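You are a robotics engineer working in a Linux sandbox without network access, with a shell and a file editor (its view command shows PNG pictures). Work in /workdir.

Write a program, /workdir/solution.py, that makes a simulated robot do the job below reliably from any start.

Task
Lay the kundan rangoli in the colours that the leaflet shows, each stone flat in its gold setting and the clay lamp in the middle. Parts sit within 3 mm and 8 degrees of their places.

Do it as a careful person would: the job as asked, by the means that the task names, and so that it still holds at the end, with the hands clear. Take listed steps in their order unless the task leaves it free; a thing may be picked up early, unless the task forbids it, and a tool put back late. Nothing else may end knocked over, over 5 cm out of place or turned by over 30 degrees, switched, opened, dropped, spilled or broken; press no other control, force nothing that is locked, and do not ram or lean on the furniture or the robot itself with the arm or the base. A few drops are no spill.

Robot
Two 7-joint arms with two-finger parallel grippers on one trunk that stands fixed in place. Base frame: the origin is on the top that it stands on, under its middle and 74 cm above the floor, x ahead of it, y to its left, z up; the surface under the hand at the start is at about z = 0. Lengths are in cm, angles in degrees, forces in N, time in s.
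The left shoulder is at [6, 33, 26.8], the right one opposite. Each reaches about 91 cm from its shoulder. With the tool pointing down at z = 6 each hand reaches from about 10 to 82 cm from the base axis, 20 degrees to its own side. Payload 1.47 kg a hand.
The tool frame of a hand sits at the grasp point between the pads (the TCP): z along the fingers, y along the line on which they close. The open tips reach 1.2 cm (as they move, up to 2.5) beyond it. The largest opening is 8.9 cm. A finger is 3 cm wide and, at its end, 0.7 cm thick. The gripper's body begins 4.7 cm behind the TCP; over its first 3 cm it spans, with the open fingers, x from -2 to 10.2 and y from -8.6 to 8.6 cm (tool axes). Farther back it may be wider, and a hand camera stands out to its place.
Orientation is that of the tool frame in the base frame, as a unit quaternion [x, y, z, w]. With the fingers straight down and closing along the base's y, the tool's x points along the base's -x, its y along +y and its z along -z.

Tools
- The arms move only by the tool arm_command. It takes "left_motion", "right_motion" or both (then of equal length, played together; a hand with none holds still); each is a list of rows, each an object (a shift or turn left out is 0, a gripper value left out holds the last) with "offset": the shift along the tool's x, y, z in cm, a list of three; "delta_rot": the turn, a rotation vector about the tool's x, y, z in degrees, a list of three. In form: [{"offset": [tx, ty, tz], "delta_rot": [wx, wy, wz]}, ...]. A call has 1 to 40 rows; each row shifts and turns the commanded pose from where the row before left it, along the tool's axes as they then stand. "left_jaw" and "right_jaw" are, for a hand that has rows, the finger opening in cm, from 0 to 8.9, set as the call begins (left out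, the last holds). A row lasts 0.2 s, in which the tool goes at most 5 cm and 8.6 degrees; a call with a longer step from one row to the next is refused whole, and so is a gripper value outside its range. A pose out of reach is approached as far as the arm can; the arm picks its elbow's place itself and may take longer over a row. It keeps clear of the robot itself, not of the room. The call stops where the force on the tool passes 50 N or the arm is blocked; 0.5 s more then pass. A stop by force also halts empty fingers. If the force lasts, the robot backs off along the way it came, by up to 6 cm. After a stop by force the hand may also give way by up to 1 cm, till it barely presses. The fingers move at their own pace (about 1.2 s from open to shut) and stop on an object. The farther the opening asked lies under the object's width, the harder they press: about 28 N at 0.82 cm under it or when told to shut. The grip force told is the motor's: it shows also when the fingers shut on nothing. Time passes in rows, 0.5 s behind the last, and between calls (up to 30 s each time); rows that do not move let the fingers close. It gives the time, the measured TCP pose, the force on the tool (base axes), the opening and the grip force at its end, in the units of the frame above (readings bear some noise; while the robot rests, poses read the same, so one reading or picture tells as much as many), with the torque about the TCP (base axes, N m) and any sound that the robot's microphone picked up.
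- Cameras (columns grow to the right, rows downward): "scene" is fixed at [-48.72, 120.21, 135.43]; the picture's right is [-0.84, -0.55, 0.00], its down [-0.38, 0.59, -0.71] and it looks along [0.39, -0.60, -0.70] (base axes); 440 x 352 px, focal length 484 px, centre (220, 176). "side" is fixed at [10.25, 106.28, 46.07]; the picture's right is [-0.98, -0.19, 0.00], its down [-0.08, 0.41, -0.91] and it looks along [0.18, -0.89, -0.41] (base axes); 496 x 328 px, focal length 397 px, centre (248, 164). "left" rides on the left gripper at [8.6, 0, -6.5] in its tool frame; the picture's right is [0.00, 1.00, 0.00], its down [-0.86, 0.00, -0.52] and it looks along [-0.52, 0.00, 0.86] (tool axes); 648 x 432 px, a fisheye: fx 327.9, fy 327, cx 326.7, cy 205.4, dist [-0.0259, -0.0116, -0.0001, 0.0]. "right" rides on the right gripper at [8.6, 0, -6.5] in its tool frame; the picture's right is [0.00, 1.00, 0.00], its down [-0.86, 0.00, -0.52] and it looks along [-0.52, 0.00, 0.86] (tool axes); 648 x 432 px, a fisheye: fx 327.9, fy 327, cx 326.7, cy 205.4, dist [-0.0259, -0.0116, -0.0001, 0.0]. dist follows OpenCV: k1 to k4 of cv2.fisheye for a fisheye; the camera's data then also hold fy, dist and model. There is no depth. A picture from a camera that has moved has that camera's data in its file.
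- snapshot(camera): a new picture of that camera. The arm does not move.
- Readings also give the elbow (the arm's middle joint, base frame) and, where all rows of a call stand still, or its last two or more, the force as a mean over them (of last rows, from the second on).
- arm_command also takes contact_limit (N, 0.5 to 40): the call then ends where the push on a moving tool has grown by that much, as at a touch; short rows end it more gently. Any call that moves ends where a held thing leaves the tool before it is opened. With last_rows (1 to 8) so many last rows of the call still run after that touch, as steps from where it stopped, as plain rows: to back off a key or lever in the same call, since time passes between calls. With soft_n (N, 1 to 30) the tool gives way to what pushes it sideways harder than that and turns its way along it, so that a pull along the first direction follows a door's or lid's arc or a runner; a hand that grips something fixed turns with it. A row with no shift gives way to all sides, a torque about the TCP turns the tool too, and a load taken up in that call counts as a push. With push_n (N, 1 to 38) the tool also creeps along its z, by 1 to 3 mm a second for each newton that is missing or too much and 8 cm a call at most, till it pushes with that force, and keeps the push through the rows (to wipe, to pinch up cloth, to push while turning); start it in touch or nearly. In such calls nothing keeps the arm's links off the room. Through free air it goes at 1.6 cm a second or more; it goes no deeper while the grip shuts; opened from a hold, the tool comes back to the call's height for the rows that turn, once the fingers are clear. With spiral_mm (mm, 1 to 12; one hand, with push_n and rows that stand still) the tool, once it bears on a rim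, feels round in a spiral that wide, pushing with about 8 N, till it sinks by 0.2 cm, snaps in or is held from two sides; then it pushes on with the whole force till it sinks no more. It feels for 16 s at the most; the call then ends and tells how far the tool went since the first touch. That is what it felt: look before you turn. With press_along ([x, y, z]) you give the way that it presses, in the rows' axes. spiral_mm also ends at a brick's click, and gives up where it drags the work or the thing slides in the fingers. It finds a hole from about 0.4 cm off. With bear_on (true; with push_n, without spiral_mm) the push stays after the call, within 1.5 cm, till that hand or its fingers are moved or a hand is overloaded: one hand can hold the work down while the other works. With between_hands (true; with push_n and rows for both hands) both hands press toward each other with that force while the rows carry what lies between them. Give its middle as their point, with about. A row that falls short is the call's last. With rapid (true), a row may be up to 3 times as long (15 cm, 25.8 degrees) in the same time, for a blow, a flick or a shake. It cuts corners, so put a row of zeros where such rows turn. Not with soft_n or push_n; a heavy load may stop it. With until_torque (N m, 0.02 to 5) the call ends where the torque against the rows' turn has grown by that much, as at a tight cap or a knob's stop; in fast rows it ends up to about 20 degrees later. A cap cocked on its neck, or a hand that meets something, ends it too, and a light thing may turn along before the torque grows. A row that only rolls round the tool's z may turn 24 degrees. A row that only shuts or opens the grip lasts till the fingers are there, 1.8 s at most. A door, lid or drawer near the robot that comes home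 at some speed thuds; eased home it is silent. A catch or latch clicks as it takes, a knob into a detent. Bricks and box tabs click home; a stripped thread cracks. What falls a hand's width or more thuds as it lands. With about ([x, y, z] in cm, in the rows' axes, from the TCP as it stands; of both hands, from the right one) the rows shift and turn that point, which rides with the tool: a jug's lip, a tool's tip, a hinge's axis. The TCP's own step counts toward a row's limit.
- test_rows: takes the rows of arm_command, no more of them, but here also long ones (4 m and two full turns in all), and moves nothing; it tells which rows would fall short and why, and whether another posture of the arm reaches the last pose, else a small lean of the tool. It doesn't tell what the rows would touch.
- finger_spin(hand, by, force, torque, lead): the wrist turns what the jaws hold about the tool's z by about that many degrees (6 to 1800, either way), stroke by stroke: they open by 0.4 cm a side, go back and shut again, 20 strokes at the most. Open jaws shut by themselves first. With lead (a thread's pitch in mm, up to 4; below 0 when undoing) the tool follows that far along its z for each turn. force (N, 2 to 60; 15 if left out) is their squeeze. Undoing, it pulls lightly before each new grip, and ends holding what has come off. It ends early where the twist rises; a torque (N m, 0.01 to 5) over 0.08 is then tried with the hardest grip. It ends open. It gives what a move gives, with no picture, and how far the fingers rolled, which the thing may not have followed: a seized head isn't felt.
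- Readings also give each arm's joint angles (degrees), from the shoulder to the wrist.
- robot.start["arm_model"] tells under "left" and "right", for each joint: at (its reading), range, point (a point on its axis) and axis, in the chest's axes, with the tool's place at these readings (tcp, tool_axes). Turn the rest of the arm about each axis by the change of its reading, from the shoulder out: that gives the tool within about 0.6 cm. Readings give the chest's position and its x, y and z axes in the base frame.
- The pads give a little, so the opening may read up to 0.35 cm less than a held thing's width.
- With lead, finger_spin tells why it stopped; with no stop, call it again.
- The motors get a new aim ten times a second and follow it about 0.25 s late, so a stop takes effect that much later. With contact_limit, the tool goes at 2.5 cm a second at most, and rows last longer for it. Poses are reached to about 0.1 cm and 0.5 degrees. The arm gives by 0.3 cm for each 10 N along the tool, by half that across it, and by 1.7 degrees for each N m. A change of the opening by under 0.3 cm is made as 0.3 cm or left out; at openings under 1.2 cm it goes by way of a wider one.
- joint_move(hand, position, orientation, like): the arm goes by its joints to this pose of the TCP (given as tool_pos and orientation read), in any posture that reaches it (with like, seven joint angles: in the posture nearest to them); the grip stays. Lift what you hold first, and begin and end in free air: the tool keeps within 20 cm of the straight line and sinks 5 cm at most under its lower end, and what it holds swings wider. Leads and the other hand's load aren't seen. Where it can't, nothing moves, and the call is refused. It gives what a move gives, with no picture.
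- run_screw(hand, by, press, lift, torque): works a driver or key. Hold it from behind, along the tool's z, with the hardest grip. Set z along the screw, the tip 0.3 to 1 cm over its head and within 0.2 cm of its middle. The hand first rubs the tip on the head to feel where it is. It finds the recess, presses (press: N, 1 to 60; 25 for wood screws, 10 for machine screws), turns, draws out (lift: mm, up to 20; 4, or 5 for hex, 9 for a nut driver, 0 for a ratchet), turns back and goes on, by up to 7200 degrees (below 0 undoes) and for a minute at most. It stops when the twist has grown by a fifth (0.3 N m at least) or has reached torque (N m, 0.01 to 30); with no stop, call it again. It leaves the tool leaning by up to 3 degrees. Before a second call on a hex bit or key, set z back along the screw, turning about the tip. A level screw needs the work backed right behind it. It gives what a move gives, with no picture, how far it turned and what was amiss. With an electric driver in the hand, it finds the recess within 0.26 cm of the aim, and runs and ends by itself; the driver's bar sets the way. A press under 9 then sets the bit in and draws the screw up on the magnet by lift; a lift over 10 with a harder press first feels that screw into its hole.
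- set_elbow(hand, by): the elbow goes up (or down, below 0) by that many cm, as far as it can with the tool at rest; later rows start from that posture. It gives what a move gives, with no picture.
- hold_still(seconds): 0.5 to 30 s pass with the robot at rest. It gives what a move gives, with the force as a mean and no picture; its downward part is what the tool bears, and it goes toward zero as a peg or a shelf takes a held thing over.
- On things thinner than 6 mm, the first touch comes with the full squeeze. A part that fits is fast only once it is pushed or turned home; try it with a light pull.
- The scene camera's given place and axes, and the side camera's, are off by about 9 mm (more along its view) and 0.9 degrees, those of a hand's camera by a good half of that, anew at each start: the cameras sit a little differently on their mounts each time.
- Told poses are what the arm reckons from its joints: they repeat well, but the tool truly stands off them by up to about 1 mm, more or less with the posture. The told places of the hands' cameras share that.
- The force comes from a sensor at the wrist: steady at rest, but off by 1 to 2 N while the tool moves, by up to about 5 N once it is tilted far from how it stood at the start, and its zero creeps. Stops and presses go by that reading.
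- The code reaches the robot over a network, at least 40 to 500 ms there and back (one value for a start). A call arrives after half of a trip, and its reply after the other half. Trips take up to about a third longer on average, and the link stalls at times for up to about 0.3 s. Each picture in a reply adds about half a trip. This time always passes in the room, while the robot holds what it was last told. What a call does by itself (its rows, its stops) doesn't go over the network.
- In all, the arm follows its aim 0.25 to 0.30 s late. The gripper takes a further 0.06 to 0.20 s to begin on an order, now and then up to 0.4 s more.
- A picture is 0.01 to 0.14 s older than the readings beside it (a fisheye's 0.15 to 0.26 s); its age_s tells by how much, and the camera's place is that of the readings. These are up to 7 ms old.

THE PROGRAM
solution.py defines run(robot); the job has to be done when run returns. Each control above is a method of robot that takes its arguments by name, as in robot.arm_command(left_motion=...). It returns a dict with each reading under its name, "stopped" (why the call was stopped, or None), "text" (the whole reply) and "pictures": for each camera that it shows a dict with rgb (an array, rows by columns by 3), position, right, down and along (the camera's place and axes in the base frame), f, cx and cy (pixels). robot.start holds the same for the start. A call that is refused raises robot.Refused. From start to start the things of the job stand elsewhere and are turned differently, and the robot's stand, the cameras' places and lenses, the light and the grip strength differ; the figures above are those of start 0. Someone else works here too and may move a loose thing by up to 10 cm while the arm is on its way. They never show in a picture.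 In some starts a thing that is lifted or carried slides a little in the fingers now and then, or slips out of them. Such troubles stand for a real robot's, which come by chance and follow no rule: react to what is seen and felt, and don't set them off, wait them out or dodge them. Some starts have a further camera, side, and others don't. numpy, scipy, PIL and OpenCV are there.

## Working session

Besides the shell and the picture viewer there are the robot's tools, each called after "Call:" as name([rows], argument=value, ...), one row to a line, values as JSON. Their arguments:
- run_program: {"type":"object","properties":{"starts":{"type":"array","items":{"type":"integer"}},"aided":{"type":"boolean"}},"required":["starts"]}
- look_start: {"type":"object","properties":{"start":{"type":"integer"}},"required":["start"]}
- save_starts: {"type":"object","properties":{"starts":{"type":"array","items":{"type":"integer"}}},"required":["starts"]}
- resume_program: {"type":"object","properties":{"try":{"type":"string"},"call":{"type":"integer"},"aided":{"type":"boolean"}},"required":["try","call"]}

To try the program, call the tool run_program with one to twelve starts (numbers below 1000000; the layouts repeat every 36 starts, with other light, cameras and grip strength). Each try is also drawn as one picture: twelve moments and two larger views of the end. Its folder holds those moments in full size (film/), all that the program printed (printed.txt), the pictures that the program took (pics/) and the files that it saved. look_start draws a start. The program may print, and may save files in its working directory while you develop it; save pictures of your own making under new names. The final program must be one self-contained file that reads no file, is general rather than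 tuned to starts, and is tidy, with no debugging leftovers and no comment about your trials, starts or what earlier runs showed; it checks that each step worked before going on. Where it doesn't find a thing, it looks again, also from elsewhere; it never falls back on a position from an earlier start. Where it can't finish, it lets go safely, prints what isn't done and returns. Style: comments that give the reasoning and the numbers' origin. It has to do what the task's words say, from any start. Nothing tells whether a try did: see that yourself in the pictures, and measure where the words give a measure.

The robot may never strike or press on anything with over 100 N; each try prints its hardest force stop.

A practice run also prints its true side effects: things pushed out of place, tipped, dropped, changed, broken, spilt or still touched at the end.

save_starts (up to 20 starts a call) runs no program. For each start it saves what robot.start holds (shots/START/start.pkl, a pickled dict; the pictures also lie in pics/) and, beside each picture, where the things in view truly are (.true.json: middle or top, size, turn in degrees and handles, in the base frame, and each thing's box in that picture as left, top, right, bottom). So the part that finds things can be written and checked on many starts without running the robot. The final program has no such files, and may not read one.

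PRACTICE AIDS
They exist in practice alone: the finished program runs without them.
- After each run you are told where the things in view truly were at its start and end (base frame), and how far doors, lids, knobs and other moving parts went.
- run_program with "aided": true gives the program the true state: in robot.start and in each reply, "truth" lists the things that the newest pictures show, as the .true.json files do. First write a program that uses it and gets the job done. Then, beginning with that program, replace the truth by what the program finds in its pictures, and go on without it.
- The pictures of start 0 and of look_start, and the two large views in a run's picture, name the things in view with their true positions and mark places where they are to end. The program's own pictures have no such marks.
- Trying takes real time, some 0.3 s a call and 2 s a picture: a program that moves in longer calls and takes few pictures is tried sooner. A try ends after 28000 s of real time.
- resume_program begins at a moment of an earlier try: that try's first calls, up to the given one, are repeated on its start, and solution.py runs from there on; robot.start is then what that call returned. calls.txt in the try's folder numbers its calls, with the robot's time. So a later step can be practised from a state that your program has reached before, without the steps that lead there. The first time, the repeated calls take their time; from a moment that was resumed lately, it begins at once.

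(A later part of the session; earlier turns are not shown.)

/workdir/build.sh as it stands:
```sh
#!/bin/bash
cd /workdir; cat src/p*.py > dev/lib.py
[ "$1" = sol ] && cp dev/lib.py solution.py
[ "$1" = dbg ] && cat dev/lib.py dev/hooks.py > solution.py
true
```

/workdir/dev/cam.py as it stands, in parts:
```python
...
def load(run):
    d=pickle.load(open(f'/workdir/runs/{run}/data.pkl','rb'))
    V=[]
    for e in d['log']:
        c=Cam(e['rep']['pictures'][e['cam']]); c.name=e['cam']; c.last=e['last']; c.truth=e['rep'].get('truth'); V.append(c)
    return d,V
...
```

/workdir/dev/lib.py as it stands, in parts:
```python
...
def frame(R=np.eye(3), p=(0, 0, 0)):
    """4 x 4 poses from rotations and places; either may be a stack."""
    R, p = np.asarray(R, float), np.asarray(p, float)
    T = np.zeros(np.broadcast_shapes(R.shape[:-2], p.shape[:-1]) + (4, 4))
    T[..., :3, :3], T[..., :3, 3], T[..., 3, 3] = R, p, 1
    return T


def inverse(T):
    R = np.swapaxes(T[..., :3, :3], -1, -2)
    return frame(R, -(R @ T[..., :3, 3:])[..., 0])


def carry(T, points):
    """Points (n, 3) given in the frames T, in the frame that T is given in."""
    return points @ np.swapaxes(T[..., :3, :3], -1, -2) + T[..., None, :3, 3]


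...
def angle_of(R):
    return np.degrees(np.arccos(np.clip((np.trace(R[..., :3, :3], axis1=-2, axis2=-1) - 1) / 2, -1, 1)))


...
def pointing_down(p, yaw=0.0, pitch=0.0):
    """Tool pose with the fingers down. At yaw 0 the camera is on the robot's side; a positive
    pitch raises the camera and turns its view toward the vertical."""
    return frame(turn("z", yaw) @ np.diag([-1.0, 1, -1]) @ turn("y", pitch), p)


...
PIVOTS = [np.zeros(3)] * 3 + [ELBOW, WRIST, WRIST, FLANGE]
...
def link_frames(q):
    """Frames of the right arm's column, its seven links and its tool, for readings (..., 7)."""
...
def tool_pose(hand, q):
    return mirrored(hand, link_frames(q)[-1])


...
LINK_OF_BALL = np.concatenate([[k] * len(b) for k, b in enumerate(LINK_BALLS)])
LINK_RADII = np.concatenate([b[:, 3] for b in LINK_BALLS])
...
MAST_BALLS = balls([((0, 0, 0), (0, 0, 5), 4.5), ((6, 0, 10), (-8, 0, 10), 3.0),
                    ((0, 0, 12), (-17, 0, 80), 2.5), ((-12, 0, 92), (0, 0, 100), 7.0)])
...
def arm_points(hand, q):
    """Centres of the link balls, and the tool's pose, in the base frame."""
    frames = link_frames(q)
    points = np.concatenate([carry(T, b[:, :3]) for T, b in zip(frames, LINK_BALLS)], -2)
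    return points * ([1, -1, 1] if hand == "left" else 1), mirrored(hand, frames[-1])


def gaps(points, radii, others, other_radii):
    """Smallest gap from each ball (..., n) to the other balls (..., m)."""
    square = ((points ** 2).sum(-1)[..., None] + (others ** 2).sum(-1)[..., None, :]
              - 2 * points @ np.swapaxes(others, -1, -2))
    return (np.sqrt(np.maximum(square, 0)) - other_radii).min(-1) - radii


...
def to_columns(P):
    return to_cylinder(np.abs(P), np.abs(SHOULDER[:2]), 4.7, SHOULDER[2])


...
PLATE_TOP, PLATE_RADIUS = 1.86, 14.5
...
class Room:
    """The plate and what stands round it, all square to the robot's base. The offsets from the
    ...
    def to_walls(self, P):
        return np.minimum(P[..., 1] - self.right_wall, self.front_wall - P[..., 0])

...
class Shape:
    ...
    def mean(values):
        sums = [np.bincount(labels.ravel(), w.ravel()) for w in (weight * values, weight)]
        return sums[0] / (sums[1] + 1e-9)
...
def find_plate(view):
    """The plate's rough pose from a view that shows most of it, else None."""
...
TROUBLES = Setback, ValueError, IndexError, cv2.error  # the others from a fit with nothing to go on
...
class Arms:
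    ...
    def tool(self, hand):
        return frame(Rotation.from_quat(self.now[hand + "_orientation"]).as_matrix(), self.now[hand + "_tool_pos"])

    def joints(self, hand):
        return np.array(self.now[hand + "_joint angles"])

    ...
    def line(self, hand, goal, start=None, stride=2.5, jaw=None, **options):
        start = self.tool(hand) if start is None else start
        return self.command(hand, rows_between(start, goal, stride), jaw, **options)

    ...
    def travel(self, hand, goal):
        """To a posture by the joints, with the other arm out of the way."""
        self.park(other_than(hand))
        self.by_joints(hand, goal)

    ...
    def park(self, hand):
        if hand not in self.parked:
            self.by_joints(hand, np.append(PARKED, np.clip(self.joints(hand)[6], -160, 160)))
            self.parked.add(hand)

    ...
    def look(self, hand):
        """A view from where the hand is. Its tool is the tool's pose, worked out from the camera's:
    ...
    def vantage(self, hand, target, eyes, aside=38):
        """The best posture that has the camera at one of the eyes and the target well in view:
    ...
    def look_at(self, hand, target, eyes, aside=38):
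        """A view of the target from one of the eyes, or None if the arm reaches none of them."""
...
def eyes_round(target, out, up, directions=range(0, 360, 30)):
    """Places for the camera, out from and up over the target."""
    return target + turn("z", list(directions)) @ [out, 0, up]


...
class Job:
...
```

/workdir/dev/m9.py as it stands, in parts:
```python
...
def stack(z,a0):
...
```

View /workdir/runs/037_start358/film.png

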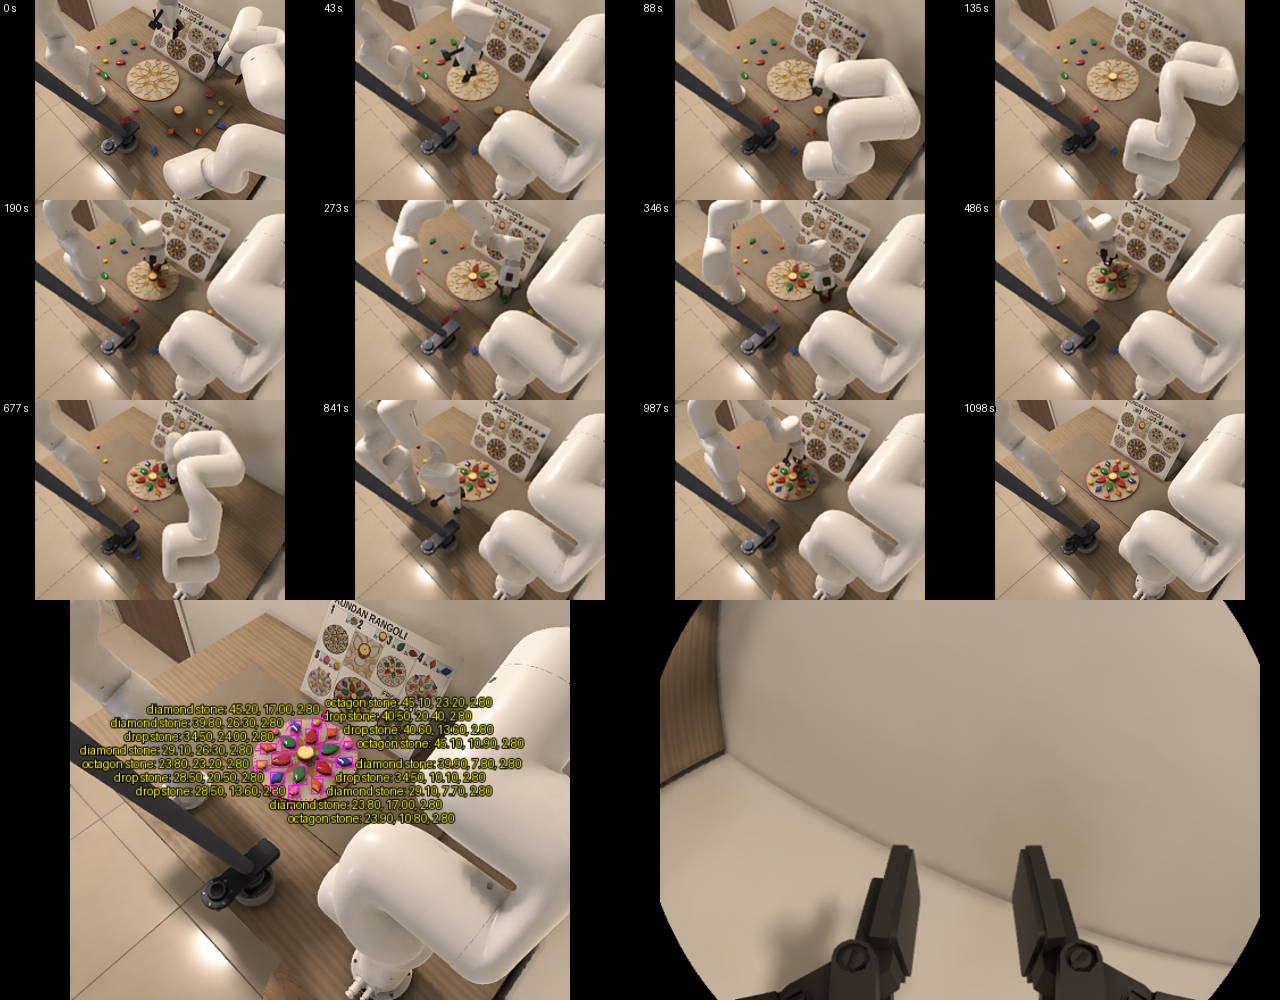

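```bash
cd /workdir && sed -n 316,350p runs/037_start358/calls.txt | tr '\n' ';'; tail -1 runs/037_start358/calls.txt; head -3 runs/037_start358/calls.txt; for n in 343 345 347 350 371 381 386 389 391; do python3 -c "
import json;d=json.load(open('runs/037_start358/pics/${n}_right.json'));print($n,d['position'],d['along'],d['down'])"; done
```

```text
316 668.1 s joint_move;317 668.4 s snapshot;318 672.3 s arm_command;319 672.7 s snapshot;320 676.7 s arm_command;321 677.0 s snapshot;322 680.9 s arm_command;323 681.2 s snapshot;324 683.6 s joint_move;325 683.9 s snapshot;326 689.2 s joint_move;327 691.6 s joint_move;328 693.7 s joint_move;329 696.9 s joint_move;330 698.7 s joint_move;331 702.0 s joint_move;332 706.0 s joint_move;333 708.5 s joint_move;334 711.2 s joint_move;335 711.5 s snapshot;336 716.7 s joint_move;337 718.8 s joint_move;338 720.6 s joint_move;339 720.9 s snapshot;340 723.2 s joint_move;341 724.7 s joint_move;342 725.0 s snapshot;343 729.8 s arm_command;344 730.2 s snapshot;345 734.3 s arm_command;346 736.1 s joint_move;347 737.5 s joint_move;348 739.1 s joint_move;349 739.4 s snapshot;350 742.5 s arm_command;515 1097.5 s joint_move
1 2.2 s arm_command
2 2.6 s snapshot
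3 5.1 s joint_move
343 [16.26, -12.02, 16.43] [-0.2613, 0.4488, -0.8546] [-0.4256, 0.741, 0.5193]
345 [5.73, -0.24, 21.97] [0.4848, -0.1752, -0.8569] [0.8044, -0.2956, 0.5155]
347 [3.12, -17.03, 18.75] [0.1224, 0.2342, -0.9645] [0.438, 0.8593, 0.2642]
350 [2.64, -17.98, 12.03] [0.1179, 0.2267, -0.9668] [0.4472, 0.8571, 0.2556]
371 [16.1, -12.1, 16.6] [-0.2572, 0.4482, -0.8562] [-0.4258, 0.7427, 0.5168]
381 [-11.46, -7.98, 16.49] [0.555, -0.4629, -0.6911] [0.5277, -0.4464, 0.7227]
386 [9.15, -13.9, 21.94] [0.082, 0.0688, -0.9943] [0.7628, 0.6377, 0.1071]
389 [-5.77, -16.25, 16.5] [0.2508, 0.4535, -0.8553] [0.4178, 0.7463, 0.5182]
391 [-5.74, -16.19, 9.62] [0.2557, 0.4468, -0.8573] [0.4146, 0.7504, 0.5146]
```

```bash
cd /workdir && cat > solution.py <<'EOF'
def run(robot):
    s = robot.start
    print(s.get('clock'), s.get('stopped'), s['right_joint angles'], s['right_tool_pos'], s['right_elbow'])
    print(s.get('text', '')[:400])
EOF
```

```text
(no output)
```

Call:
resume_program(try="037_start358", call=331)

```text
start 358: the program ran to its end; ended at 702 s after 0 calls; force stops 0; side effects: none; picture: runs/038_start358/film.png
truly, at the start (base frame, cm): drop stone middle [47.6, -12.5, 1.9], turned -15.0 degrees; drop stone middle [17.7, 38.2, 1.5], turned -94.0 degrees; drop stone middle [7.3, 8.7, 1.0], turned 7.0 degrees; drop stone middle [47.1, 46.5, 1.9], turned 81.0 degrees; drop stone middle [30.1, 39.1, 1.9], turned 157.0 degrees; drop stone middle [38.5, 56.8, 1.9], turned -160.0 degrees; diamond stone middle [36.6, -27.1, 1.0], turned -37.0 degrees; diamond stone middle [17.7, -11.4, 1.5], turned -15.0 degrees; diamond stone middle [5.6, -12.2, 1.0], turned 30.0 degrees; diamond stone middle [48.0, 39.3, 1.9], turned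 -168.0 degrees; diamond stone middle [37.6, 44.3, 1.9], turned 116.0 degrees; diamond stone middle [26.4, -20.9, 1.9], turned 74.0 degrees; octagon stone middle [46.6, -19.6, 1.9], turned -120.0 degrees; octagon stone middle [14.7, 9.8, 1.0], turned -141.0 degrees; octagon stone middle [24.8, 46.3, 1.9], turned -9.0 degrees; octagon stone middle [29.6, 60.1, 1.3], turned -9.0 degrees
truly, at the end (base frame, cm): drop stone middle [34.5, 10.1, 2.8], turned -90.0 degrees; drop stone middle [28.5, 13.6, 2.8], turned -150.0 degrees; drop stone middle [28.5, 20.5, 2.8], turned 150.0 degrees; drop stone middle [40.6, 13.6, 2.8], turned -30.0 degrees; drop stone middle [40.5, 20.4, 2.8], turned 30.0 degrees; drop stone middle [34.5, 24.0, 2.8], turned 90.0 degrees; diamond stone middle [39.9, 7.8, 2.8], turned -60.0 degrees; diamond stone middle [29.1, 7.7, 2.8], turned 60.0 degrees; diamond stone middle [-1.2, -8.0, 1.0], turned 28.0 degrees; diamond stone middle [45.2, 17.0, 2.8], turned 0.0 degrees; diamond stone middle [39.8, 26.3, 2.8], turned 60.0 degrees; diamond stone middle [29.1, 26.3, 2.8], turned -60.0 degrees; octagon stone middle [46.6, -19.6, 1.9], turned -120.0 degrees; octagon stone middle [14.7, 9.8, 1.0], turned -141.0 degrees; octagon stone middle [24.8, 46.3, 1.9], turned -9.0 degrees; octagon stone middle [29.6, 60.1, 1.3], turned -9.0 degrees
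702.0 stopped (right hand): the arm was blocked (upper arm on something outside); the commanded pose is now the measured one [119.4, -43.6, -25.1, 123.4, 72.0, 38.9, 106.5] [0.58, 8.71, 65.66] [16.17, -46.51, 51.31]
clock: 702.0
left_tool_pos: [54.39, 32.98, 73.99]
left_orientation: [0.797, 0.275, 0.509, 0.173]
left_wrist_force: [0.7, -0.5, 0.7]
left_torque: [0.0, 0.14, 0.07]
left_grip_width: 3.71
left_grasp_force: 0.1
left_joint angles: [-0.1, -19.9, 0.1, 85.1, -0.2, 49.8, 38.1]
left_elbow: [1.0, 33.0, 56.11]
right_tool_pos: [0.58, 8.71, 65.66]
right_orientation: [-0.602, 0.307, 0.71, 0.197]
right_wrist_forc
```

```bash
cd /workdir/dev && python3 - <<'EOF'
from lib import *
np.set_printoptions(suppress=True, precision=1, linewidth=200)
room=Room(frame(p=[34.5,17,PLATE_TOP])); room.right_wall=-52.7
q=np.array([119.4, -43.6, -25.1, 123.4, 72.0, 38.9, 106.5])
P,T=arm_points('right',q)
print(T[:3,3])
for k in range(1,7):
    p=LINK_OF_BALL==k
    print(k,'wall %.1f'%(room.to_walls(P[p])-LINK_RADII[p]).min(),'mast %.1f'%gaps(P[p],LINK_RADII[p],MAST_BALLS[:,:3],MAST_BALLS[:,3]).min())
EOF
```

```text
[ 0.5  8.7 65.7]
1 wall 12.0 mast 26.3
2 wall 3.5 mast 29.9
3 wall 1.7 mast 41.9
4 wall 3.3 mast 34.6
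5 wall 21.0 mast 20.8
6 wall 35.0 mast 19.0
```

Call:
resume_program(try="037_start358", call=330)

```text
start 358: the program ran to its end; ended at 699 s after 0 calls; force stops 0; side effects: none; picture: runs/039_start358/film.png
truly, at the start (base frame, cm): drop stone middle [47.6, -12.5, 1.9], turned -15.0 degrees; drop stone middle [17.7, 38.2, 1.5], turned -94.0 degrees; drop stone middle [7.3, 8.7, 1.0], turned 7.0 degrees; drop stone middle [47.1, 46.5, 1.9], turned 81.0 degrees; drop stone middle [30.1, 39.1, 1.9], turned 157.0 degrees; drop stone middle [38.5, 56.8, 1.9], turned -160.0 degrees; diamond stone middle [36.6, -27.1, 1.0], turned -37.0 degrees; diamond stone middle [17.7, -11.4, 1.5], turned -15.0 degrees; diamond stone middle [5.6, -12.2, 1.0], turned 30.0 degrees; diamond stone middle [48.0, 39.3, 1.9], turned -168.0 degrees; diamond stone middle [37.6, 44.3, 1.9], turned 116.0 degrees; diamond stone middle [26.4, -20.9, 1.9], turned 74.0 degrees; octagon stone middle [46.6, -19.6, 1.9], turned -120.0 degrees; octagon stone middle [14.7, 9.8, 1.0], turned -141.0 degrees; octagon stone middle [24.8, 46.3, 1.9], turned -9.0 degrees; octagon stone middle [29.6, 60.1, 1.3], turned -9.0 degrees
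truly, at the end (base frame, cm): drop stone middle [34.5, 10.1, 2.8], turned -90.0 degrees; drop stone middle [28.5, 13.6, 2.8], turned -150.0 degrees; drop stone middle [28.5, 20.5, 2.8], turned 150.0 degrees; drop stone middle [40.6, 13.6, 2.8], turned -30.0 degrees; drop stone middle [40.5, 20.4, 2.8], turned 30.0 degrees; drop stone middle [34.5, 24.0, 2.8], turned 90.0 degrees; diamond stone middle [39.9, 7.8, 2.8], turned -60.0 degrees; diamond stone middle [29.1, 7.7, 2.8], turned 60.0 degrees; diamond stone middle [-1.2, -8.0, 1.0], turned 28.0 degrees; diamond stone middle [45.2, 17.0, 2.8], turned 0.0 degrees; diamond stone middle [39.8, 26.3, 2.8], turned 60.0 degrees; diamond stone middle [29.1, 26.3, 2.8], turned -60.0 degrees; octagon stone middle [46.6, -19.6, 1.9], turned -120.0 degrees; octagon stone middle [14.7, 9.8, 1.0], turned -141.0 degrees; octagon stone middle [24.8, 46.3, 1.9], turned -9.0 degrees; octagon stone middle [29.6, 60.1, 1.3], turned -9.0 degrees
698.7 None [117.5, -44.9, -22.6, 128.1, 100.9, 63.8, 150.8] [-7.32, 0.01, 70.76] [15.67, -47.41, 51.01]
clock: 698.7
left_tool_pos: [54.38, 32.95, 73.98]
left_orientation: [0.797, 0.275, 0.509, 0.173]
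left_wrist_force: [0.7, -0.4, 0.6]
left_torque: [0.01, 0.12, 0.07]
left_grip_width: 3.71
left_grasp_force: 0.1
left_joint angles: [0.0, -19.9, 0.1, 85.1, -0.2, 49.8, 38.1]
left_elbow: [1.0, 33.0, 56.11]
right_tool_pos: [-7.32, 0.01, 70.76]
right_orientation: [-0.387, 0.363, 0.762, -0.369]
right_wrist_f
```

```bash
cd /workdir && cp tmp/solution_ctx10_b.py solution.py && cd dev && cat > offfit.py <<'EOF'
import pickle, numpy as np
from lib import *
np.set_printoptions(suppress=True, precision=2, linewidth=200)
rows=pickle.load(open('../tmp/moves.pkl','rb'))
q0,like,q=[np.array([r[k] for r in rows]) for k in (6,7,8)]
miss=np.linalg.norm(tool_pose('right',like)[:,:3,3]-tool_pose('right',q)[:,:3,3],axis=1)
rot=angle_of(inverse(tool_pose('right',like))@tool_pose('right',q))
print('not arrived',(miss>1).sum(),'rot>3',(rot>3).sum())
def null(q):
    fr=link_frames(q); tool=fr[-1]; cols=[]
    for j in range(7):
        ax=fr[j][...,:3,2-j%2]; arm=tool[...,:3,3]-carry(fr[j],PIVOTS[j][None])[...,0,:]
        cols.append(np.concatenate([np.cross(ax,arm),20*ax],-1))
    return np.linalg.svd(np.stack(cols,-1))[2][:,-1]
n=null(like); ok=(miss<1)&(rot<3)&(np.abs(q-like).max(1)<25)
s=((q-like)*n).sum(1)
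print('rms s',s[ok].std(),'resid off-null',np.linalg.norm((q-like)-s[:,None]*n,axis=1)[ok].mean())
for name,X in (('q0',((q0-like)*n).sum(1)[:,None]),('pref',np.c_[n,n*like]),('both',np.c_[((q0-like)*n).sum(1),n,n*like])):
    c=np.linalg.lstsq(X[ok],s[ok],rcond=None)[0]; r=s-X@c
    print(name,c,'rms',r[ok].std(),'median',np.median(np.abs(r[ok])))
# displacement of the outermost ball, sideways
Pl,_=arm_points('right',like); Pq,_=arm_points('right',q)
el=LINK_OF_BALL==3
d=np.linalg.norm(Pl[:,el]-Pq[:,el],axis=-1).max(1)
good=(miss<1)&(rot<3)
print('elbow shift pct',np.percentile(d[good],[50,90,99,99.9]))
dy=(Pl[...,1]-LINK_RADII).min(1)-(Pq[...,1]-LINK_RADII).min(1)
print('outward shift pct',np.percentile(dy[good],[50,90,99,99.9,100]))
for i in np.argsort(-dy*good)[:14]: print(rows[i][:3],'%.1f'%dy[i],'y %.0f'%(Pq[i,:,1]-LINK_RADII).min(),q0[i].round(),like[i].round(),q[i].round())
EOF
python3 offfit.py
```

```text
not arrived 23 rot>3 25
rms s 4.419548126815181 resid off-null 0.38291170185346857
q0 [0.06] rms 4.038147119263527 median 1.7162229663941921
pref [-0.21 -0.43 -0.32 -9.75 -0.6   1.43 -0.14 -0.06  0.   -0.1   0.07 -0.05 -0.03 -0.05] rms 3.922334039045445 median 1.3103560658602968
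both [ 0.04 -0.54  0.13 -0.54 20.13  0.35  2.4   0.74 -0.05  0.03 -0.08 -0.18 -0.05 -0.04 -0.03] rms 3.788160546301318 median 1.3893261458194206
elbow shift pct [0.18 0.44 1.47 3.92]
outward shift pct [0.   0.19 0.43 0.84 2.24]
('024_start56', 151, 'left') 2.2 y -55 [ 90. -21. -33. 128.   9. 109. -42.] [167. -92.  17. 128.  -1. 104. -28.] [-10. -54. -18. 113.  -5. 162. 141.]
('024_start8', 46, 'left') 1.7 y -58 [ 50. -28. -42. 146. -10.  86.  48.] [136. -86. -20. 173. -27.  93.  25.] [131. -84. -17. 173. -24.  91.  21.]
('035_start1009', 310, 'left') 1.5 y -54 [130. -96. -52. 175. -54. 100. -86.] [ 140. -103.  -58.  175.  -60.  106. -100.] [ 137.  -98.  -57.  176.  -58.  101. -102.]
('035_start1009', 308, 'left') 1.5 y -58 [115. -90. -44. 174. -47.  96. -51.] [ 133. -100.  -54.  175.  -56.  104.  -83.] [130. -96. -52. 175. -54. 100. -86.]
('024_start56', 156, 'left') 1.3 y -65 [120. -59.  29. 173.  62.  62. -45.] [101. -75.  -6. 133. -22. 103.   4.] [ 72. -73.  -3. 135.  -8.  96. -18.]
('023_start56', 499, 'left') 1.3 y -58 [ 54. -11.   5. 152.   2.  39.   5.] [131. -90. -62. 174. -62.  93. 166.] [127. -84. -59. 175. -59.  87. 162.]
('026_start66', 422, 'right') 1.3 y -57 [122. -79. -45. 174. -45. 106.   5.] [ 132. -102.  -66.  169.  -55.  116.   54.] [130. -97. -64. 170. -53. 112.  51.]
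('027_start79', 373, 'right') 1.2 y -52 [141. -16.  -7. 167. -34.  82. 149.] [134. -46.  16. 173. -13.  73. 148.] [130. -47.  20. 173. -10.  72. 145.]
('026_start66', 421, 'right') 1.1 y -59 [102. -56. -30. 158. -28.  89. -43.] [127. -84. -48. 173. -47. 110.   9.] [122. -79. -45. 174. -45. 106.   5.]
('024_start8', 57, 'left') 1.1 y -57 [ -89.   68. -124.  153.   47.   91.  -84.] [-138.  110. -106.  164.   54.  120.  -82.] [-136.  104. -107.  165.   53.  115.  -78.]
('035_start1009', 306, 'left') 1.0 y -62 [ 88. -76. -27. 172. -32.  88.  18.] [119. -93. -46. 173. -49. 100. -48.] [115. -90. -44. 174. -47.  96. -51.]
('028_start136', 259, 'right') 0.9 y -52 [136. -49.   9. 121.  99. -18.  71.] [128. -44.  17. 114.  96.  13.  57.] [125. -45.  19. 115.  97.  15.  58.]
('019_start11', 202, 'left') 0.9 y -52 [149. -66. -52. 174. -50.  70. -76.] [135. -54. -28. 173. -28.  71.  43.] [131. -53. -23. 174. -25.  70.  40.]
('035_start1000', 276, 'right') 0.8 y -57 [ 62. -22.  13. 161.   7.  40. 149.] [105. -49.  26. 173. -20.  79. 147.] [103. -51.  29. 173. -18.  78. 145.]
```

```bash
cd /workdir && sed -n '/^def measure_room/,/^def [a-z_]*(/p' src/p5_plate.py; cat dev/ends.py; python3 - <<'EOF'
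import pickle,glob,numpy as np
for f in sorted(glob.glob('runs/0[23]*/log.pkl')):
    d=pickle.load(open(f,'rb'))
    if 'room' in d and d['plate'][1,3]>12:
        r=d['room']; print(f.split('/')[1],np.round(d['plate'][:2,3],1),round(r['right_wall'],1),round(r['front_wall'],1),np.round(r['mat'],1))
EOF
```

```text
def measure_room(views, room):
    """Moves the mat's edges and the walls to where the views show them, and tells whether all of
    the mat's edges show. Where no wall shows, the arms keep out all the same."""
    x0, x1, y0, y1 = room.mat
    edges = []
    for k, (expected, span) in enumerate(zip(room.mat, [(y0, y1)] * 2 + [(x0, x1)] * 2)):
        # Only from over the mat is its edge seen without its side.
        over = [view for view in views if (view.eye[k // 2] - expected) * (-1) ** k > 0]
        edges.append(wood_edge(over, k // 2, expected, span, MAT_TOP, -(-1) ** k))
    right = wood_edge(views, 1, room.right_wall, (x0, room.front_wall), 0, 1)
    front = wood_edge(views, 0, room.front_wall, (room.right_wall, y0 - 8), 0, -1)  # clear of the leaflet
    *room.mat, room.right_wall, room.front_wall = (
        old if new is None else new
        for old, new in zip([*room.mat, room.right_wall, room.front_wall], [*edges, right, front]))
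    return None not in edges


# The leaflet's picture FROM ABOVE: its middle (to the right, up the sheet) and its radius.
PLAN_AT, PLAN_RADIUS = (12.5, 7.07), 5.15


def on_leaflet(foot, xy):
"""montage of the plate at the end (rectified from the last picture that shows it), per start of a run"""
from dv import *
import os,re
def pic(f):
    p=json.load(open(f[:-4]+'.json')); p['rgb']=cv2.imread(f)[...,::-1].copy(); return p
def files(d): return sorted((f for f in glob.glob(d+'/pics/*.png') if '/000_' not in f),key=lambda f:int(f.split('/')[-1].split('_')[0]))
def calib(d):
    fs=files(d); out={}
    for hand in HANDS:
        F=[f for f in fs if hand in f]
        for i in range(0,14):
            L=Lens(); v=View(pic(F[i]),L); pl=find_plate(v)
            if pl is None: continue
            L.grey=mat_colour(v,pl); V=[View(pic(f),L) for f in F[i:i+6]]
            try: pl=calibrate(V,pl)
            except Exception: pl=None
            if pl is not None: out[hand]=(L,pl); break
    return out
def cached(d):
    f=d+'/cal.pkl'
    if not os.path.exists(f): pickle.dump({h:(L.fix,L.grey,pl) for h,(L,pl) in calib(d).items()},open(f,'wb'))
    out={}
    for h,(fix,grey,pl) in pickle.load(open(f,'rb')).items():
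        L=Lens(); L.fix=fix; L.grey=grey; out[h]=(L,pl)
    return out
def hand_of(f): return 'left' if 'left' in f else 'right'
if __name__=='__main__':
    ims=[]
    for d in sorted(glob.glob('/workdir/runs/%s_start*'%sys.argv[1])):
        C=cached(d); best=None
        for f in files(d)[::-1][:12]:
            L,pl=C[hand_of(f)]; v=View(pic(f),L)
            if np.linalg.norm(v.eye[:2]-pl[:2,3])<9 and v.eye[2]>24 and v.holds(v.project(carry(pl,DOTS))).mean()>.9: best=(v,pl,f); break
        if best is None: print('no view',d); continue
        v,pl,f=best; p2=plate_in_view(v,pl); pl=pl if p2 is None else p2
        g=np.linspace(15,-15,400); P=np.stack([*np.meshgrid(g,g,indexing='ij'),np.full((400,400),1.6)],-1)
        im=cv2.remap(v.picture['rgb'],v.project(carry(pl,P)).astype(np.float32),None,cv2.INTER_CUBIC)
        seat=pl.copy(); 
        fits=[]
        def level(T): return (inverse(seat)@T)[2,[0,1,3]]/[.005,.005,.01]
        T,sc=fit_outline([v],'clay',seat,level,(4,2.5),PLATE_FLOOR)
        cv2.putText(im,d.split('start')[-1],(3,18),0,.7,(255,255,255),2); ims.append(im)
        print(d.split('/')[-1],f.split('/')[-1],'lamp off %.2f score %.2f'%(np.linalg.norm(T[:3,3]-seat[:3,3]),sc),'grey',v.lens.grey, 'notdone' if 'Not done' in open(d+'/printed.txt').read() else '')
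    save('ends.png',grid(ims,4))
020_start34 [34.5 17. ] -52.9 74.0 [ 19.  51. -24.  58.]
024_start21 [34.5 12. ] -57.2 73.5 [ 19.5  51.5 -29.2  52.8]
025_start61 [34.5 17. ] -52.8 74.1 [ 19.   50.9 -24.   57.9]
026_start61 [34.5 17. ] -52.7 74.0 [ 19.1  50.9 -24.   58. ]
026_start68 [34.6 17. ] -52.6 74.2 [ 19.   51.  -23.7  58. ]
027_start72 [34.6 16.9] -52.8 74.0 [ 19.   51.  -23.9  58. ]
028_start105 [34.4 17.1] -52.7 74.0 [ 19.   50.9 -23.9  58. ]
035_start1004 [34.5 17. ] -52.6 74.3 [ 19.   51.  -23.7  58. ]
035_start1006 [34.5 17. ] -52.6 74.0 [ 19.   51.  -23.9  58. ]
```

```bash
cd /workdir && python3 - <<'EOF'
import pickle,glob,numpy as np
s={}
for f in sorted(glob.glob('runs/0[23]*/log.pkl')):
    d=pickle.load(open(f,'rb'))
    if 'room' in d: s[int(f.split('/')[1].split('start')[1])%36]=tuple(np.round(d['plate'][:2,3]).astype(int).tolist())
print(sorted(s.items()))
EOF
cat > dev/probe_wall.py <<'EOF'


# ---- probe: hard routes beside a pretended wall ----
import pickle as _pk
def run(robot):
    job = Job(robot); arms = job.arms; log = []
    class R:
        Refused = robot.Refused; start = robot.start
        def __getattr__(s, k):
            f = getattr(robot, k)
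            def g(**kw):
                if k != 'joint_move': return f(**kw)
                q0 = arms.joints(kw['hand'])
                try: rep = f(**kw)
                except robot.Refused as e:
                    log.append(('refused', kw['hand'], q0, np.array(kw['like']), str(e))); raise
                log.append(('move', kw['hand'], q0, np.array(kw['like']), np.array(rep[kw['hand'] + '_joint angles']), rep['stopped'], rep['text'][-300:] if rep['stopped'] else ''))
                return rep
            return g
    arms.robot = R()
    arms.line("left", pointing_down([28, arms.tool("left")[1, 3], 34], 0, 15))
    plate = find_plate(arms.look('left'))
    if plate is None:
        arms.park('right'); plate = find_plate(arms.look_at('left', np.array([30., -10, 2]), eyes_round(np.array([30., -10, 2]), 8, 29, (150, 180, 210)), 15))
    arms.room = Room(plate); print('plate', plate[:3, 3])
    arms.park('left'); arms.park('right')
    arms.room.right_wall = -52.7
    rng = np.random.default_rng(int(abs(sum(robot.start['left_tool_pos'])) * 100))
    t0 = time.time()
    for k in range(400):
        if time.time() - t0 > 900: break
        target = np.array([rng.uniform(-6, 12), rng.uniform(-48, -5), 1.0]) if k % 3 else np.array([rng.uniform(15, 45), rng.uniform(-45, 10), 2.0])
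        if to_columns(target) < 3: continue
        d = rng.uniform(0, 360)
        eyes = np.vstack([eyes_round(target, 10.5, 15.5, d + np.arange(0, 180, 30)), eyes_round(target, 12, 21, d + np.arange(0, 180, 30))])
        try:
            best = arms.vantage('right', target, eyes)
            if best is None: log.append(('none', target)); continue
            log.append(('goal', target, best[2], best[0]))
            arms.travel('right', best[2])
        except TROUBLES as e: log.append(('setback', str(e)))
    print(k, 'routes', sum(e[0] == 'move' for e in log), 'moves', sum(e[0] == 'refused' for e in log), 'refused', [e[1][:60] for e in log if e[0] == 'setback'][:6])
    _pk.dump(dict(log=log, plate=plate), open('wall.pkl', 'wb'))
EOF
./build.sh && cat dev/lib.py dev/probe_wall.py > solution.py
```

```text
[(0, (35, 17)), (1, (34, 7)), (2, (34, -3)), (3, (34, -3)), (4, (34, 7)), (5, (29, 2)), (6, (30, -3)), (7, (35, 7)), (8, (34, -3)), (9, (35, 7)), (10, (34, 7)), (11, (35, 7)), (12, (35, 7)), (13, (35, 12)), (14, (35, 7)), (15, (35, 7)), (16, (35, -3)), (17, (35, -3)), (18, (34, 7)), (19, (34, -3)), (20, (35, -3)), (21, (35, 12)), (22, (34, -3)), (23, (34, -3)), (24, (34, -13)), (25, (34, 17)), (26, (34, -13)), (27, (34, -3)), (28, (30, 2)), (29, (35, -3)), (30, (35, 7)), (31, (35, -3)), (32, (35, 17)), (33, (34, 17)), (34, (34, 17)), (35, (34, 7))]
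```

Call:
run_program(starts=[2,3,8,16], aided=true)

```text
start 2: the program ran to its end; ended at 1090 s after 402 calls; force stops 0; side effects: none; picture: runs/040_start2/film.png
truly, at the start (base frame, cm): drop stone middle [21.4, -49.4, 1.0], turned 28.0 degrees; drop stone middle [41.3, 24.1, 1.9], turned -166.0 degrees; drop stone middle [33.0, -39.0, 1.9], turned -150.0 degrees; drop stone middle [20.2, 45.7, 1.0], turned 38.0 degrees; drop stone middle [39.7, 43.0, 1.0], turned -31.0 degrees; drop stone middle [28.7, 39.3, 1.6], turned -82.0 degrees; diamond stone middle [28.1, -31.8, 1.9], turned -139.0 degrees; diamond stone middle [32.2, -47.3, 1.0], turned 161.0 degrees; diamond stone middle [41.4, -41.6, 1.9], turned -177.0 degrees; diamond stone middle [29.9, 18.7, 1.9], turned 3.0 degrees; diamond stone middle [21.8, 29.2, 1.9], turned -83.0 degrees; diamond stone middle [7.8, -21.7, 1.0], turned -44.0 degrees; octagon stone middle [38.2, -27.1, 1.9], turned -67.0 degrees; octagon stone middle [10.6, -15.5, 1.0], turned -62.0 degrees; octagon stone middle [38.3, 33.1, 1.9], turned 174.0 degrees; octagon stone middle [13.0, 9.9, 1.0], turned 22.0 degrees
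truly, at the end (base frame, cm): drop stone middle [21.4, -49.4, 1.0], turned 28.0 degrees; drop stone middle [41.3, 24.1, 1.9], turned -166.0 degrees; drop stone middle [33.0, -39.0, 1.9], turned -150.0 degrees; drop stone middle [20.2, 45.7, 1.0], turned 38.0 degrees; drop stone middle [39.7, 43.0, 1.0], turned -31.0 degrees; drop stone middle [28.7, 39.3, 1.6], turned -82.0 degrees; diamond stone middle [28.1, -31.8, 1.9], turned -139.0 degrees; diamond stone middle [32.2, -47.3, 1.0], turned 161.0 degrees; diamond stone middle [41.4, -41.6, 1.9], turned -177.0 degrees; diamond stone middle [29.9, 18.7, 1.9], turned 3.0 degrees; diamond stone middle [21.8, 29.2, 1.9], turned -83.0 degrees; diamond stone middle [7.8, -21.7, 1.0], turned -44.0 degrees; octagon stone middle [38.2, -27.1, 1.9], turned -67.0 degrees; octagon stone middle [10.6, -15.5, 1.0], turned -62.0 degrees; octagon stone middle [38.3, 33.1, 1.9], turned 174.0 degrees; octagon stone middle [13.0, 9.9, 1.0], turned 22.0 degrees
plate [34.10453807 -2.35349759  0.6438806 ]
242 routes 381 moves 18 refused ['no free way for the arm', 'a move was refused: it found no way there; nothing moved', 'the arm did not arrive: stopped (right hand): the arm was bl', 'a move was refused: it found no way there; nothing moved', 'a move was refused: it found no way there; nothing moved', 'no free way for the arm']

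start 3: the program ran to its end; ended at 1088 s after 378 calls; force stops 0; side effects: none; picture: runs/040_start3/film.png
truly, at the start (base frame, cm): drop stone middle [40.4, -28.5, 1.9], turned -74.0 degrees; drop stone middle [23.9, 19.4, 1.9], turned 130.0 degrees; drop stone middle [6.7, -20.5, 1.0], turned 177.0 degrees; drop stone middle [19.7, 28.3, 1.9], turned 177.0 degrees; drop stone middle [41.5, 16.8, 1.9], turned -155.0 degrees; drop stone middle [9.7, 13.9, 1.0], turned 59.0 degrees; diamond stone middle [10.6, -11.1, 1.0], turned 99.0 degrees; diamond stone middle [33.4, -37.2, 1.9], turned 81.0 degrees; diamond stone middle [47.7, -27.2, 1.9], turned -137.0 degrees; diamond stone middle [33.2, 39.1, 1.5], turned -165.0 degrees; diamond stone middle [50.2, 27.7, 1.9], turned 102.0 degrees; diamond stone middle [49.3, -33.9, 1.9], turned -88.0 degrees; octagon stone middle [16.8, -26.1, 1.3], turned 80.0 degrees; octagon stone middle [21.8, -48.3, 1.0], turned 12.0 degrees; octagon stone middle [39.4, 42.8, 1.0], turned 129.0 degrees; octagon stone middle [45.6, 36.4, 1.9], turned -116.0 degrees
truly, at the end (base frame, cm): drop stone middle [40.4, -28.5, 1.9], turned -74.0 degrees; drop stone middle [23.9, 19.4, 1.9], turned 130.0 degrees; drop stone middle [6.7, -20.5, 1.0], turned 177.0 degrees; drop stone middle [19.7, 28.3, 1.9], turned 177.0 degrees; drop stone middle [41.5, 16.8, 1.9], turned -155.0 degrees; drop stone middle [9.7, 13.9, 1.0], turned 59.0 degrees; diamond stone middle [10.6, -11.1, 1.0], turned 99.0 degrees; diamond stone middle [33.4, -37.2, 1.9], turned 81.0 degrees; diamond stone middle [47.7, -27.2, 1.9], turned -137.0 degrees; diamond stone middle [33.2, 39.1, 1.5], turned -165.0 degrees; diamond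 stone middle [50.2, 27.7, 1.9], turned 102.0 degrees; diamond stone middle [49.3, -33.9, 1.9], turned -88.0 degrees; octagon stone middle [16.8, -26.1, 1.3], turned 80.0 degrees; octagon stone middle [21.8, -48.3, 1.0], turned 12.0 degrees; octagon stone middle [39.4, 42.8, 1.0], turned 129.0 degrees; octagon stone middle [45.6, 36.4, 1.9], turned -116.0 degrees
plate [34.39302162 -3.1289901   1.53659206]
216 routes 361 moves 15 refused ['no free way for the arm', 'a move was refused: it found no way there; nothing moved', 'no free way for the arm', 'no free way for the arm', 'no free way for the arm', 'a move was refused: it found no way there; nothing moved']

start 8: the program ran to its end; ended at 1149 s after 406 calls; force stops 2, the hardest at 198 N; side effects: none; picture: runs/040_start8/film.png
truly, at the start (base frame, cm): drop stone middle [21.6, -37.0, 1.9], turned -44.0 degrees; drop stone middle [40.6, 22.7, 1.9], turned 139.0 degrees; drop stone middle [38.0, -31.6, 1.9], turned 33.0 degrees; drop stone middle [53.3, 42.1, 1.0], turned 167.0 degrees; drop stone middle [14.5, 24.3, 1.0], turned -30.0 degrees; drop stone middle [47.0, 27.4, 1.9], turned 96.0 degrees; diamond stone middle [37.9, -24.1, 1.9], turned -59.0 degrees; diamond stone middle [33.3, -38.5, 1.9], turned 82.0 degrees; diamond stone middle [49.2, -48.2, 1.0], turned 2.0 degrees; diamond stone middle [34.0, 40.0, 1.4], turned 64.0 degrees; diamond stone middle [32.2, 17.0, 1.9], turned -74.0 degrees; diamond stone middle [18.1, -47.5, 1.0], turned -178.0 degrees; octagon stone middle [29.2, -46.5, 1.3], turned -11.0 degrees; octagon stone middle [20.5, -23.5, 1.9], turned -44.0 degrees; octagon stone middle [25.9, 32.1, 1.9], turned -38.0 degrees; octagon stone middle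 [11.3, 17.8, 1.0], turned -58.0 degrees
truly, at the end (base frame, cm): drop stone middle [21.6, -37.0, 1.9], turned -44.0 degrees; drop stone middle [40.6, 22.7, 1.9], turned 139.0 degrees; drop stone middle [38.0, -31.6, 1.9], turned 33.0 degrees; drop stone middle [53.3, 42.1, 1.0], turned 167.0 degrees; drop stone middle [14.5, 24.3, 1.0], turned -30.0 degrees; drop stone middle [47.0, 27.4, 1.9], turned 96.0 degrees; diamond stone middle [37.9, -24.1, 1.9], turned -59.0 degrees; diamond stone middle [33.3, -38.5, 1.9], turned 82.0 degrees; diamond stone middle [49.2, -48.2, 1.0], turned 2.0 degrees; diamond stone middle [34.0, 40.0, 1.4], turned 64.0 degrees; diamond stone middle [32.2, 17.0, 1.9], turned -74.0 degrees; diamond stone middle [18.1, -47.5, 1.0], turned -178.0 degrees; octagon stone middle [29.2, -46.5, 1.3], turned -11.0 degrees; octagon stone middle [20.5, -23.5, 1.9], turned -44.0 degrees; octagon stone middle [25.9, 32.1, 1.9], turned -38.0 degrees; octagon stone middle [11.3, 17.8, 1.0], turned -58.0 degrees
plate [34.71261488 -2.77283197  1.97608571]
213 routes 369 moves 35 refused ['a move was refused: it found no way there; nothing moved', 'a move was refused: it found no way there; nothing moved', 'a move was refused: it found no way there; nothing moved', 'a move was refused: it found no way there; nothing moved', 'no free way for the arm', 'a move was refused: it found no way there; nothing moved']

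start 16: the program ran to its end; ended at 1177 s after 422 calls; force stops 0; side effects: none; picture: runs/040_start16/film.png
truly, at the start (base frame, cm): drop stone middle [32.2, -29.8, 1.9], turned 96.0 degrees; drop stone middle [36.9, 16.9, 1.9], turned -88.0 degrees; drop stone middle [28.4, -50.1, 1.0], turned -155.0 degrees; drop stone middle [28.8, 31.2, 1.9], turned 107.0 degrees; drop stone middle [20.8, 32.8, 1.9], turned 179.0 degrees; drop stone middle [46.9, 44.4, 1.0], turned 79.0 degrees; diamond stone middle [43.0, -48.4, 1.0], turned -15.0 degrees; diamond stone middle [13.8, -10.2, 1.0], turned 54.0 degrees; diamond stone middle [24.9, -30.8, 1.9], turned 117.0 degrees; diamond stone middle [28.9, 43.7, 1.0], turned 97.0 degrees; diamond stone middle [44.1, 19.4, 1.9], turned -17.0 degrees; diamond stone middle [16.9, -29.9, 1.3], turned 87.0 degrees; octagon stone middle [47.2, -38.6, 1.9], turned 15.0 degrees; octagon stone middle [13.3, -41.4, 1.0], turned -140.0 degrees; octagon stone middle [52.1, 26.2, 1.4], turned 73.0 degrees; octagon stone middle [19.5, 39.0, 1.5], turned 51.0 degrees
truly, at the end (base frame, cm): drop stone middle [32.2, -29.8, 1.9], turned 96.0 degrees; drop stone middle [36.9, 16.9, 1.9], turned -88.0 degrees; drop stone middle [28.4, -50.1, 1.0], turned -155.0 degrees; drop stone middle [28.8, 31.2, 1.9], turned 107.0 degrees; drop stone middle [20.8, 32.8, 1.9], turned 179.0 degrees; drop stone middle [46.9, 44.4, 1.0], turned 79.0 degrees; diamond stone middle [43.0, -48.4, 1.0], turned -15.0 degrees; diamond stone middle [13.8, -10.2, 1.0], turned 54.0 degrees; diamond stone middle [24.9, -30.8, 1.9], turned 117.0 degrees; diamond stone middle [28.9, 43.7, 1.0], turned 97.0 degrees; diamond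 stone middle [44.1, 19.4, 1.9], turned -17.0 degrees; diamond stone middle [16.9, -29.9, 1.3], turned 87.0 degrees; octagon stone middle [47.2, -38.6, 1.9], turned 15.0 degrees; octagon stone middle [13.3, -41.4, 1.0], turned -140.0 degrees; octagon stone middle [52.1, 26.2, 1.4], turned 73.0 degrees; octagon stone middle [19.5, 39.0, 1.5], turned 51.0 degrees
plate [35.36773688 -3.56970166  1.30716788]
286 routes 386 moves 33 refused ['a move was refused: it found no way there; nothing moved', 'a move was refused: it found no way there; nothing moved', 'a move was refused: it found no way there; nothing moved', 'no free way for the arm', 'a move was refused: it found no way there; nothing moved', 'a move was refused: it found no way there; nothing moved']
```

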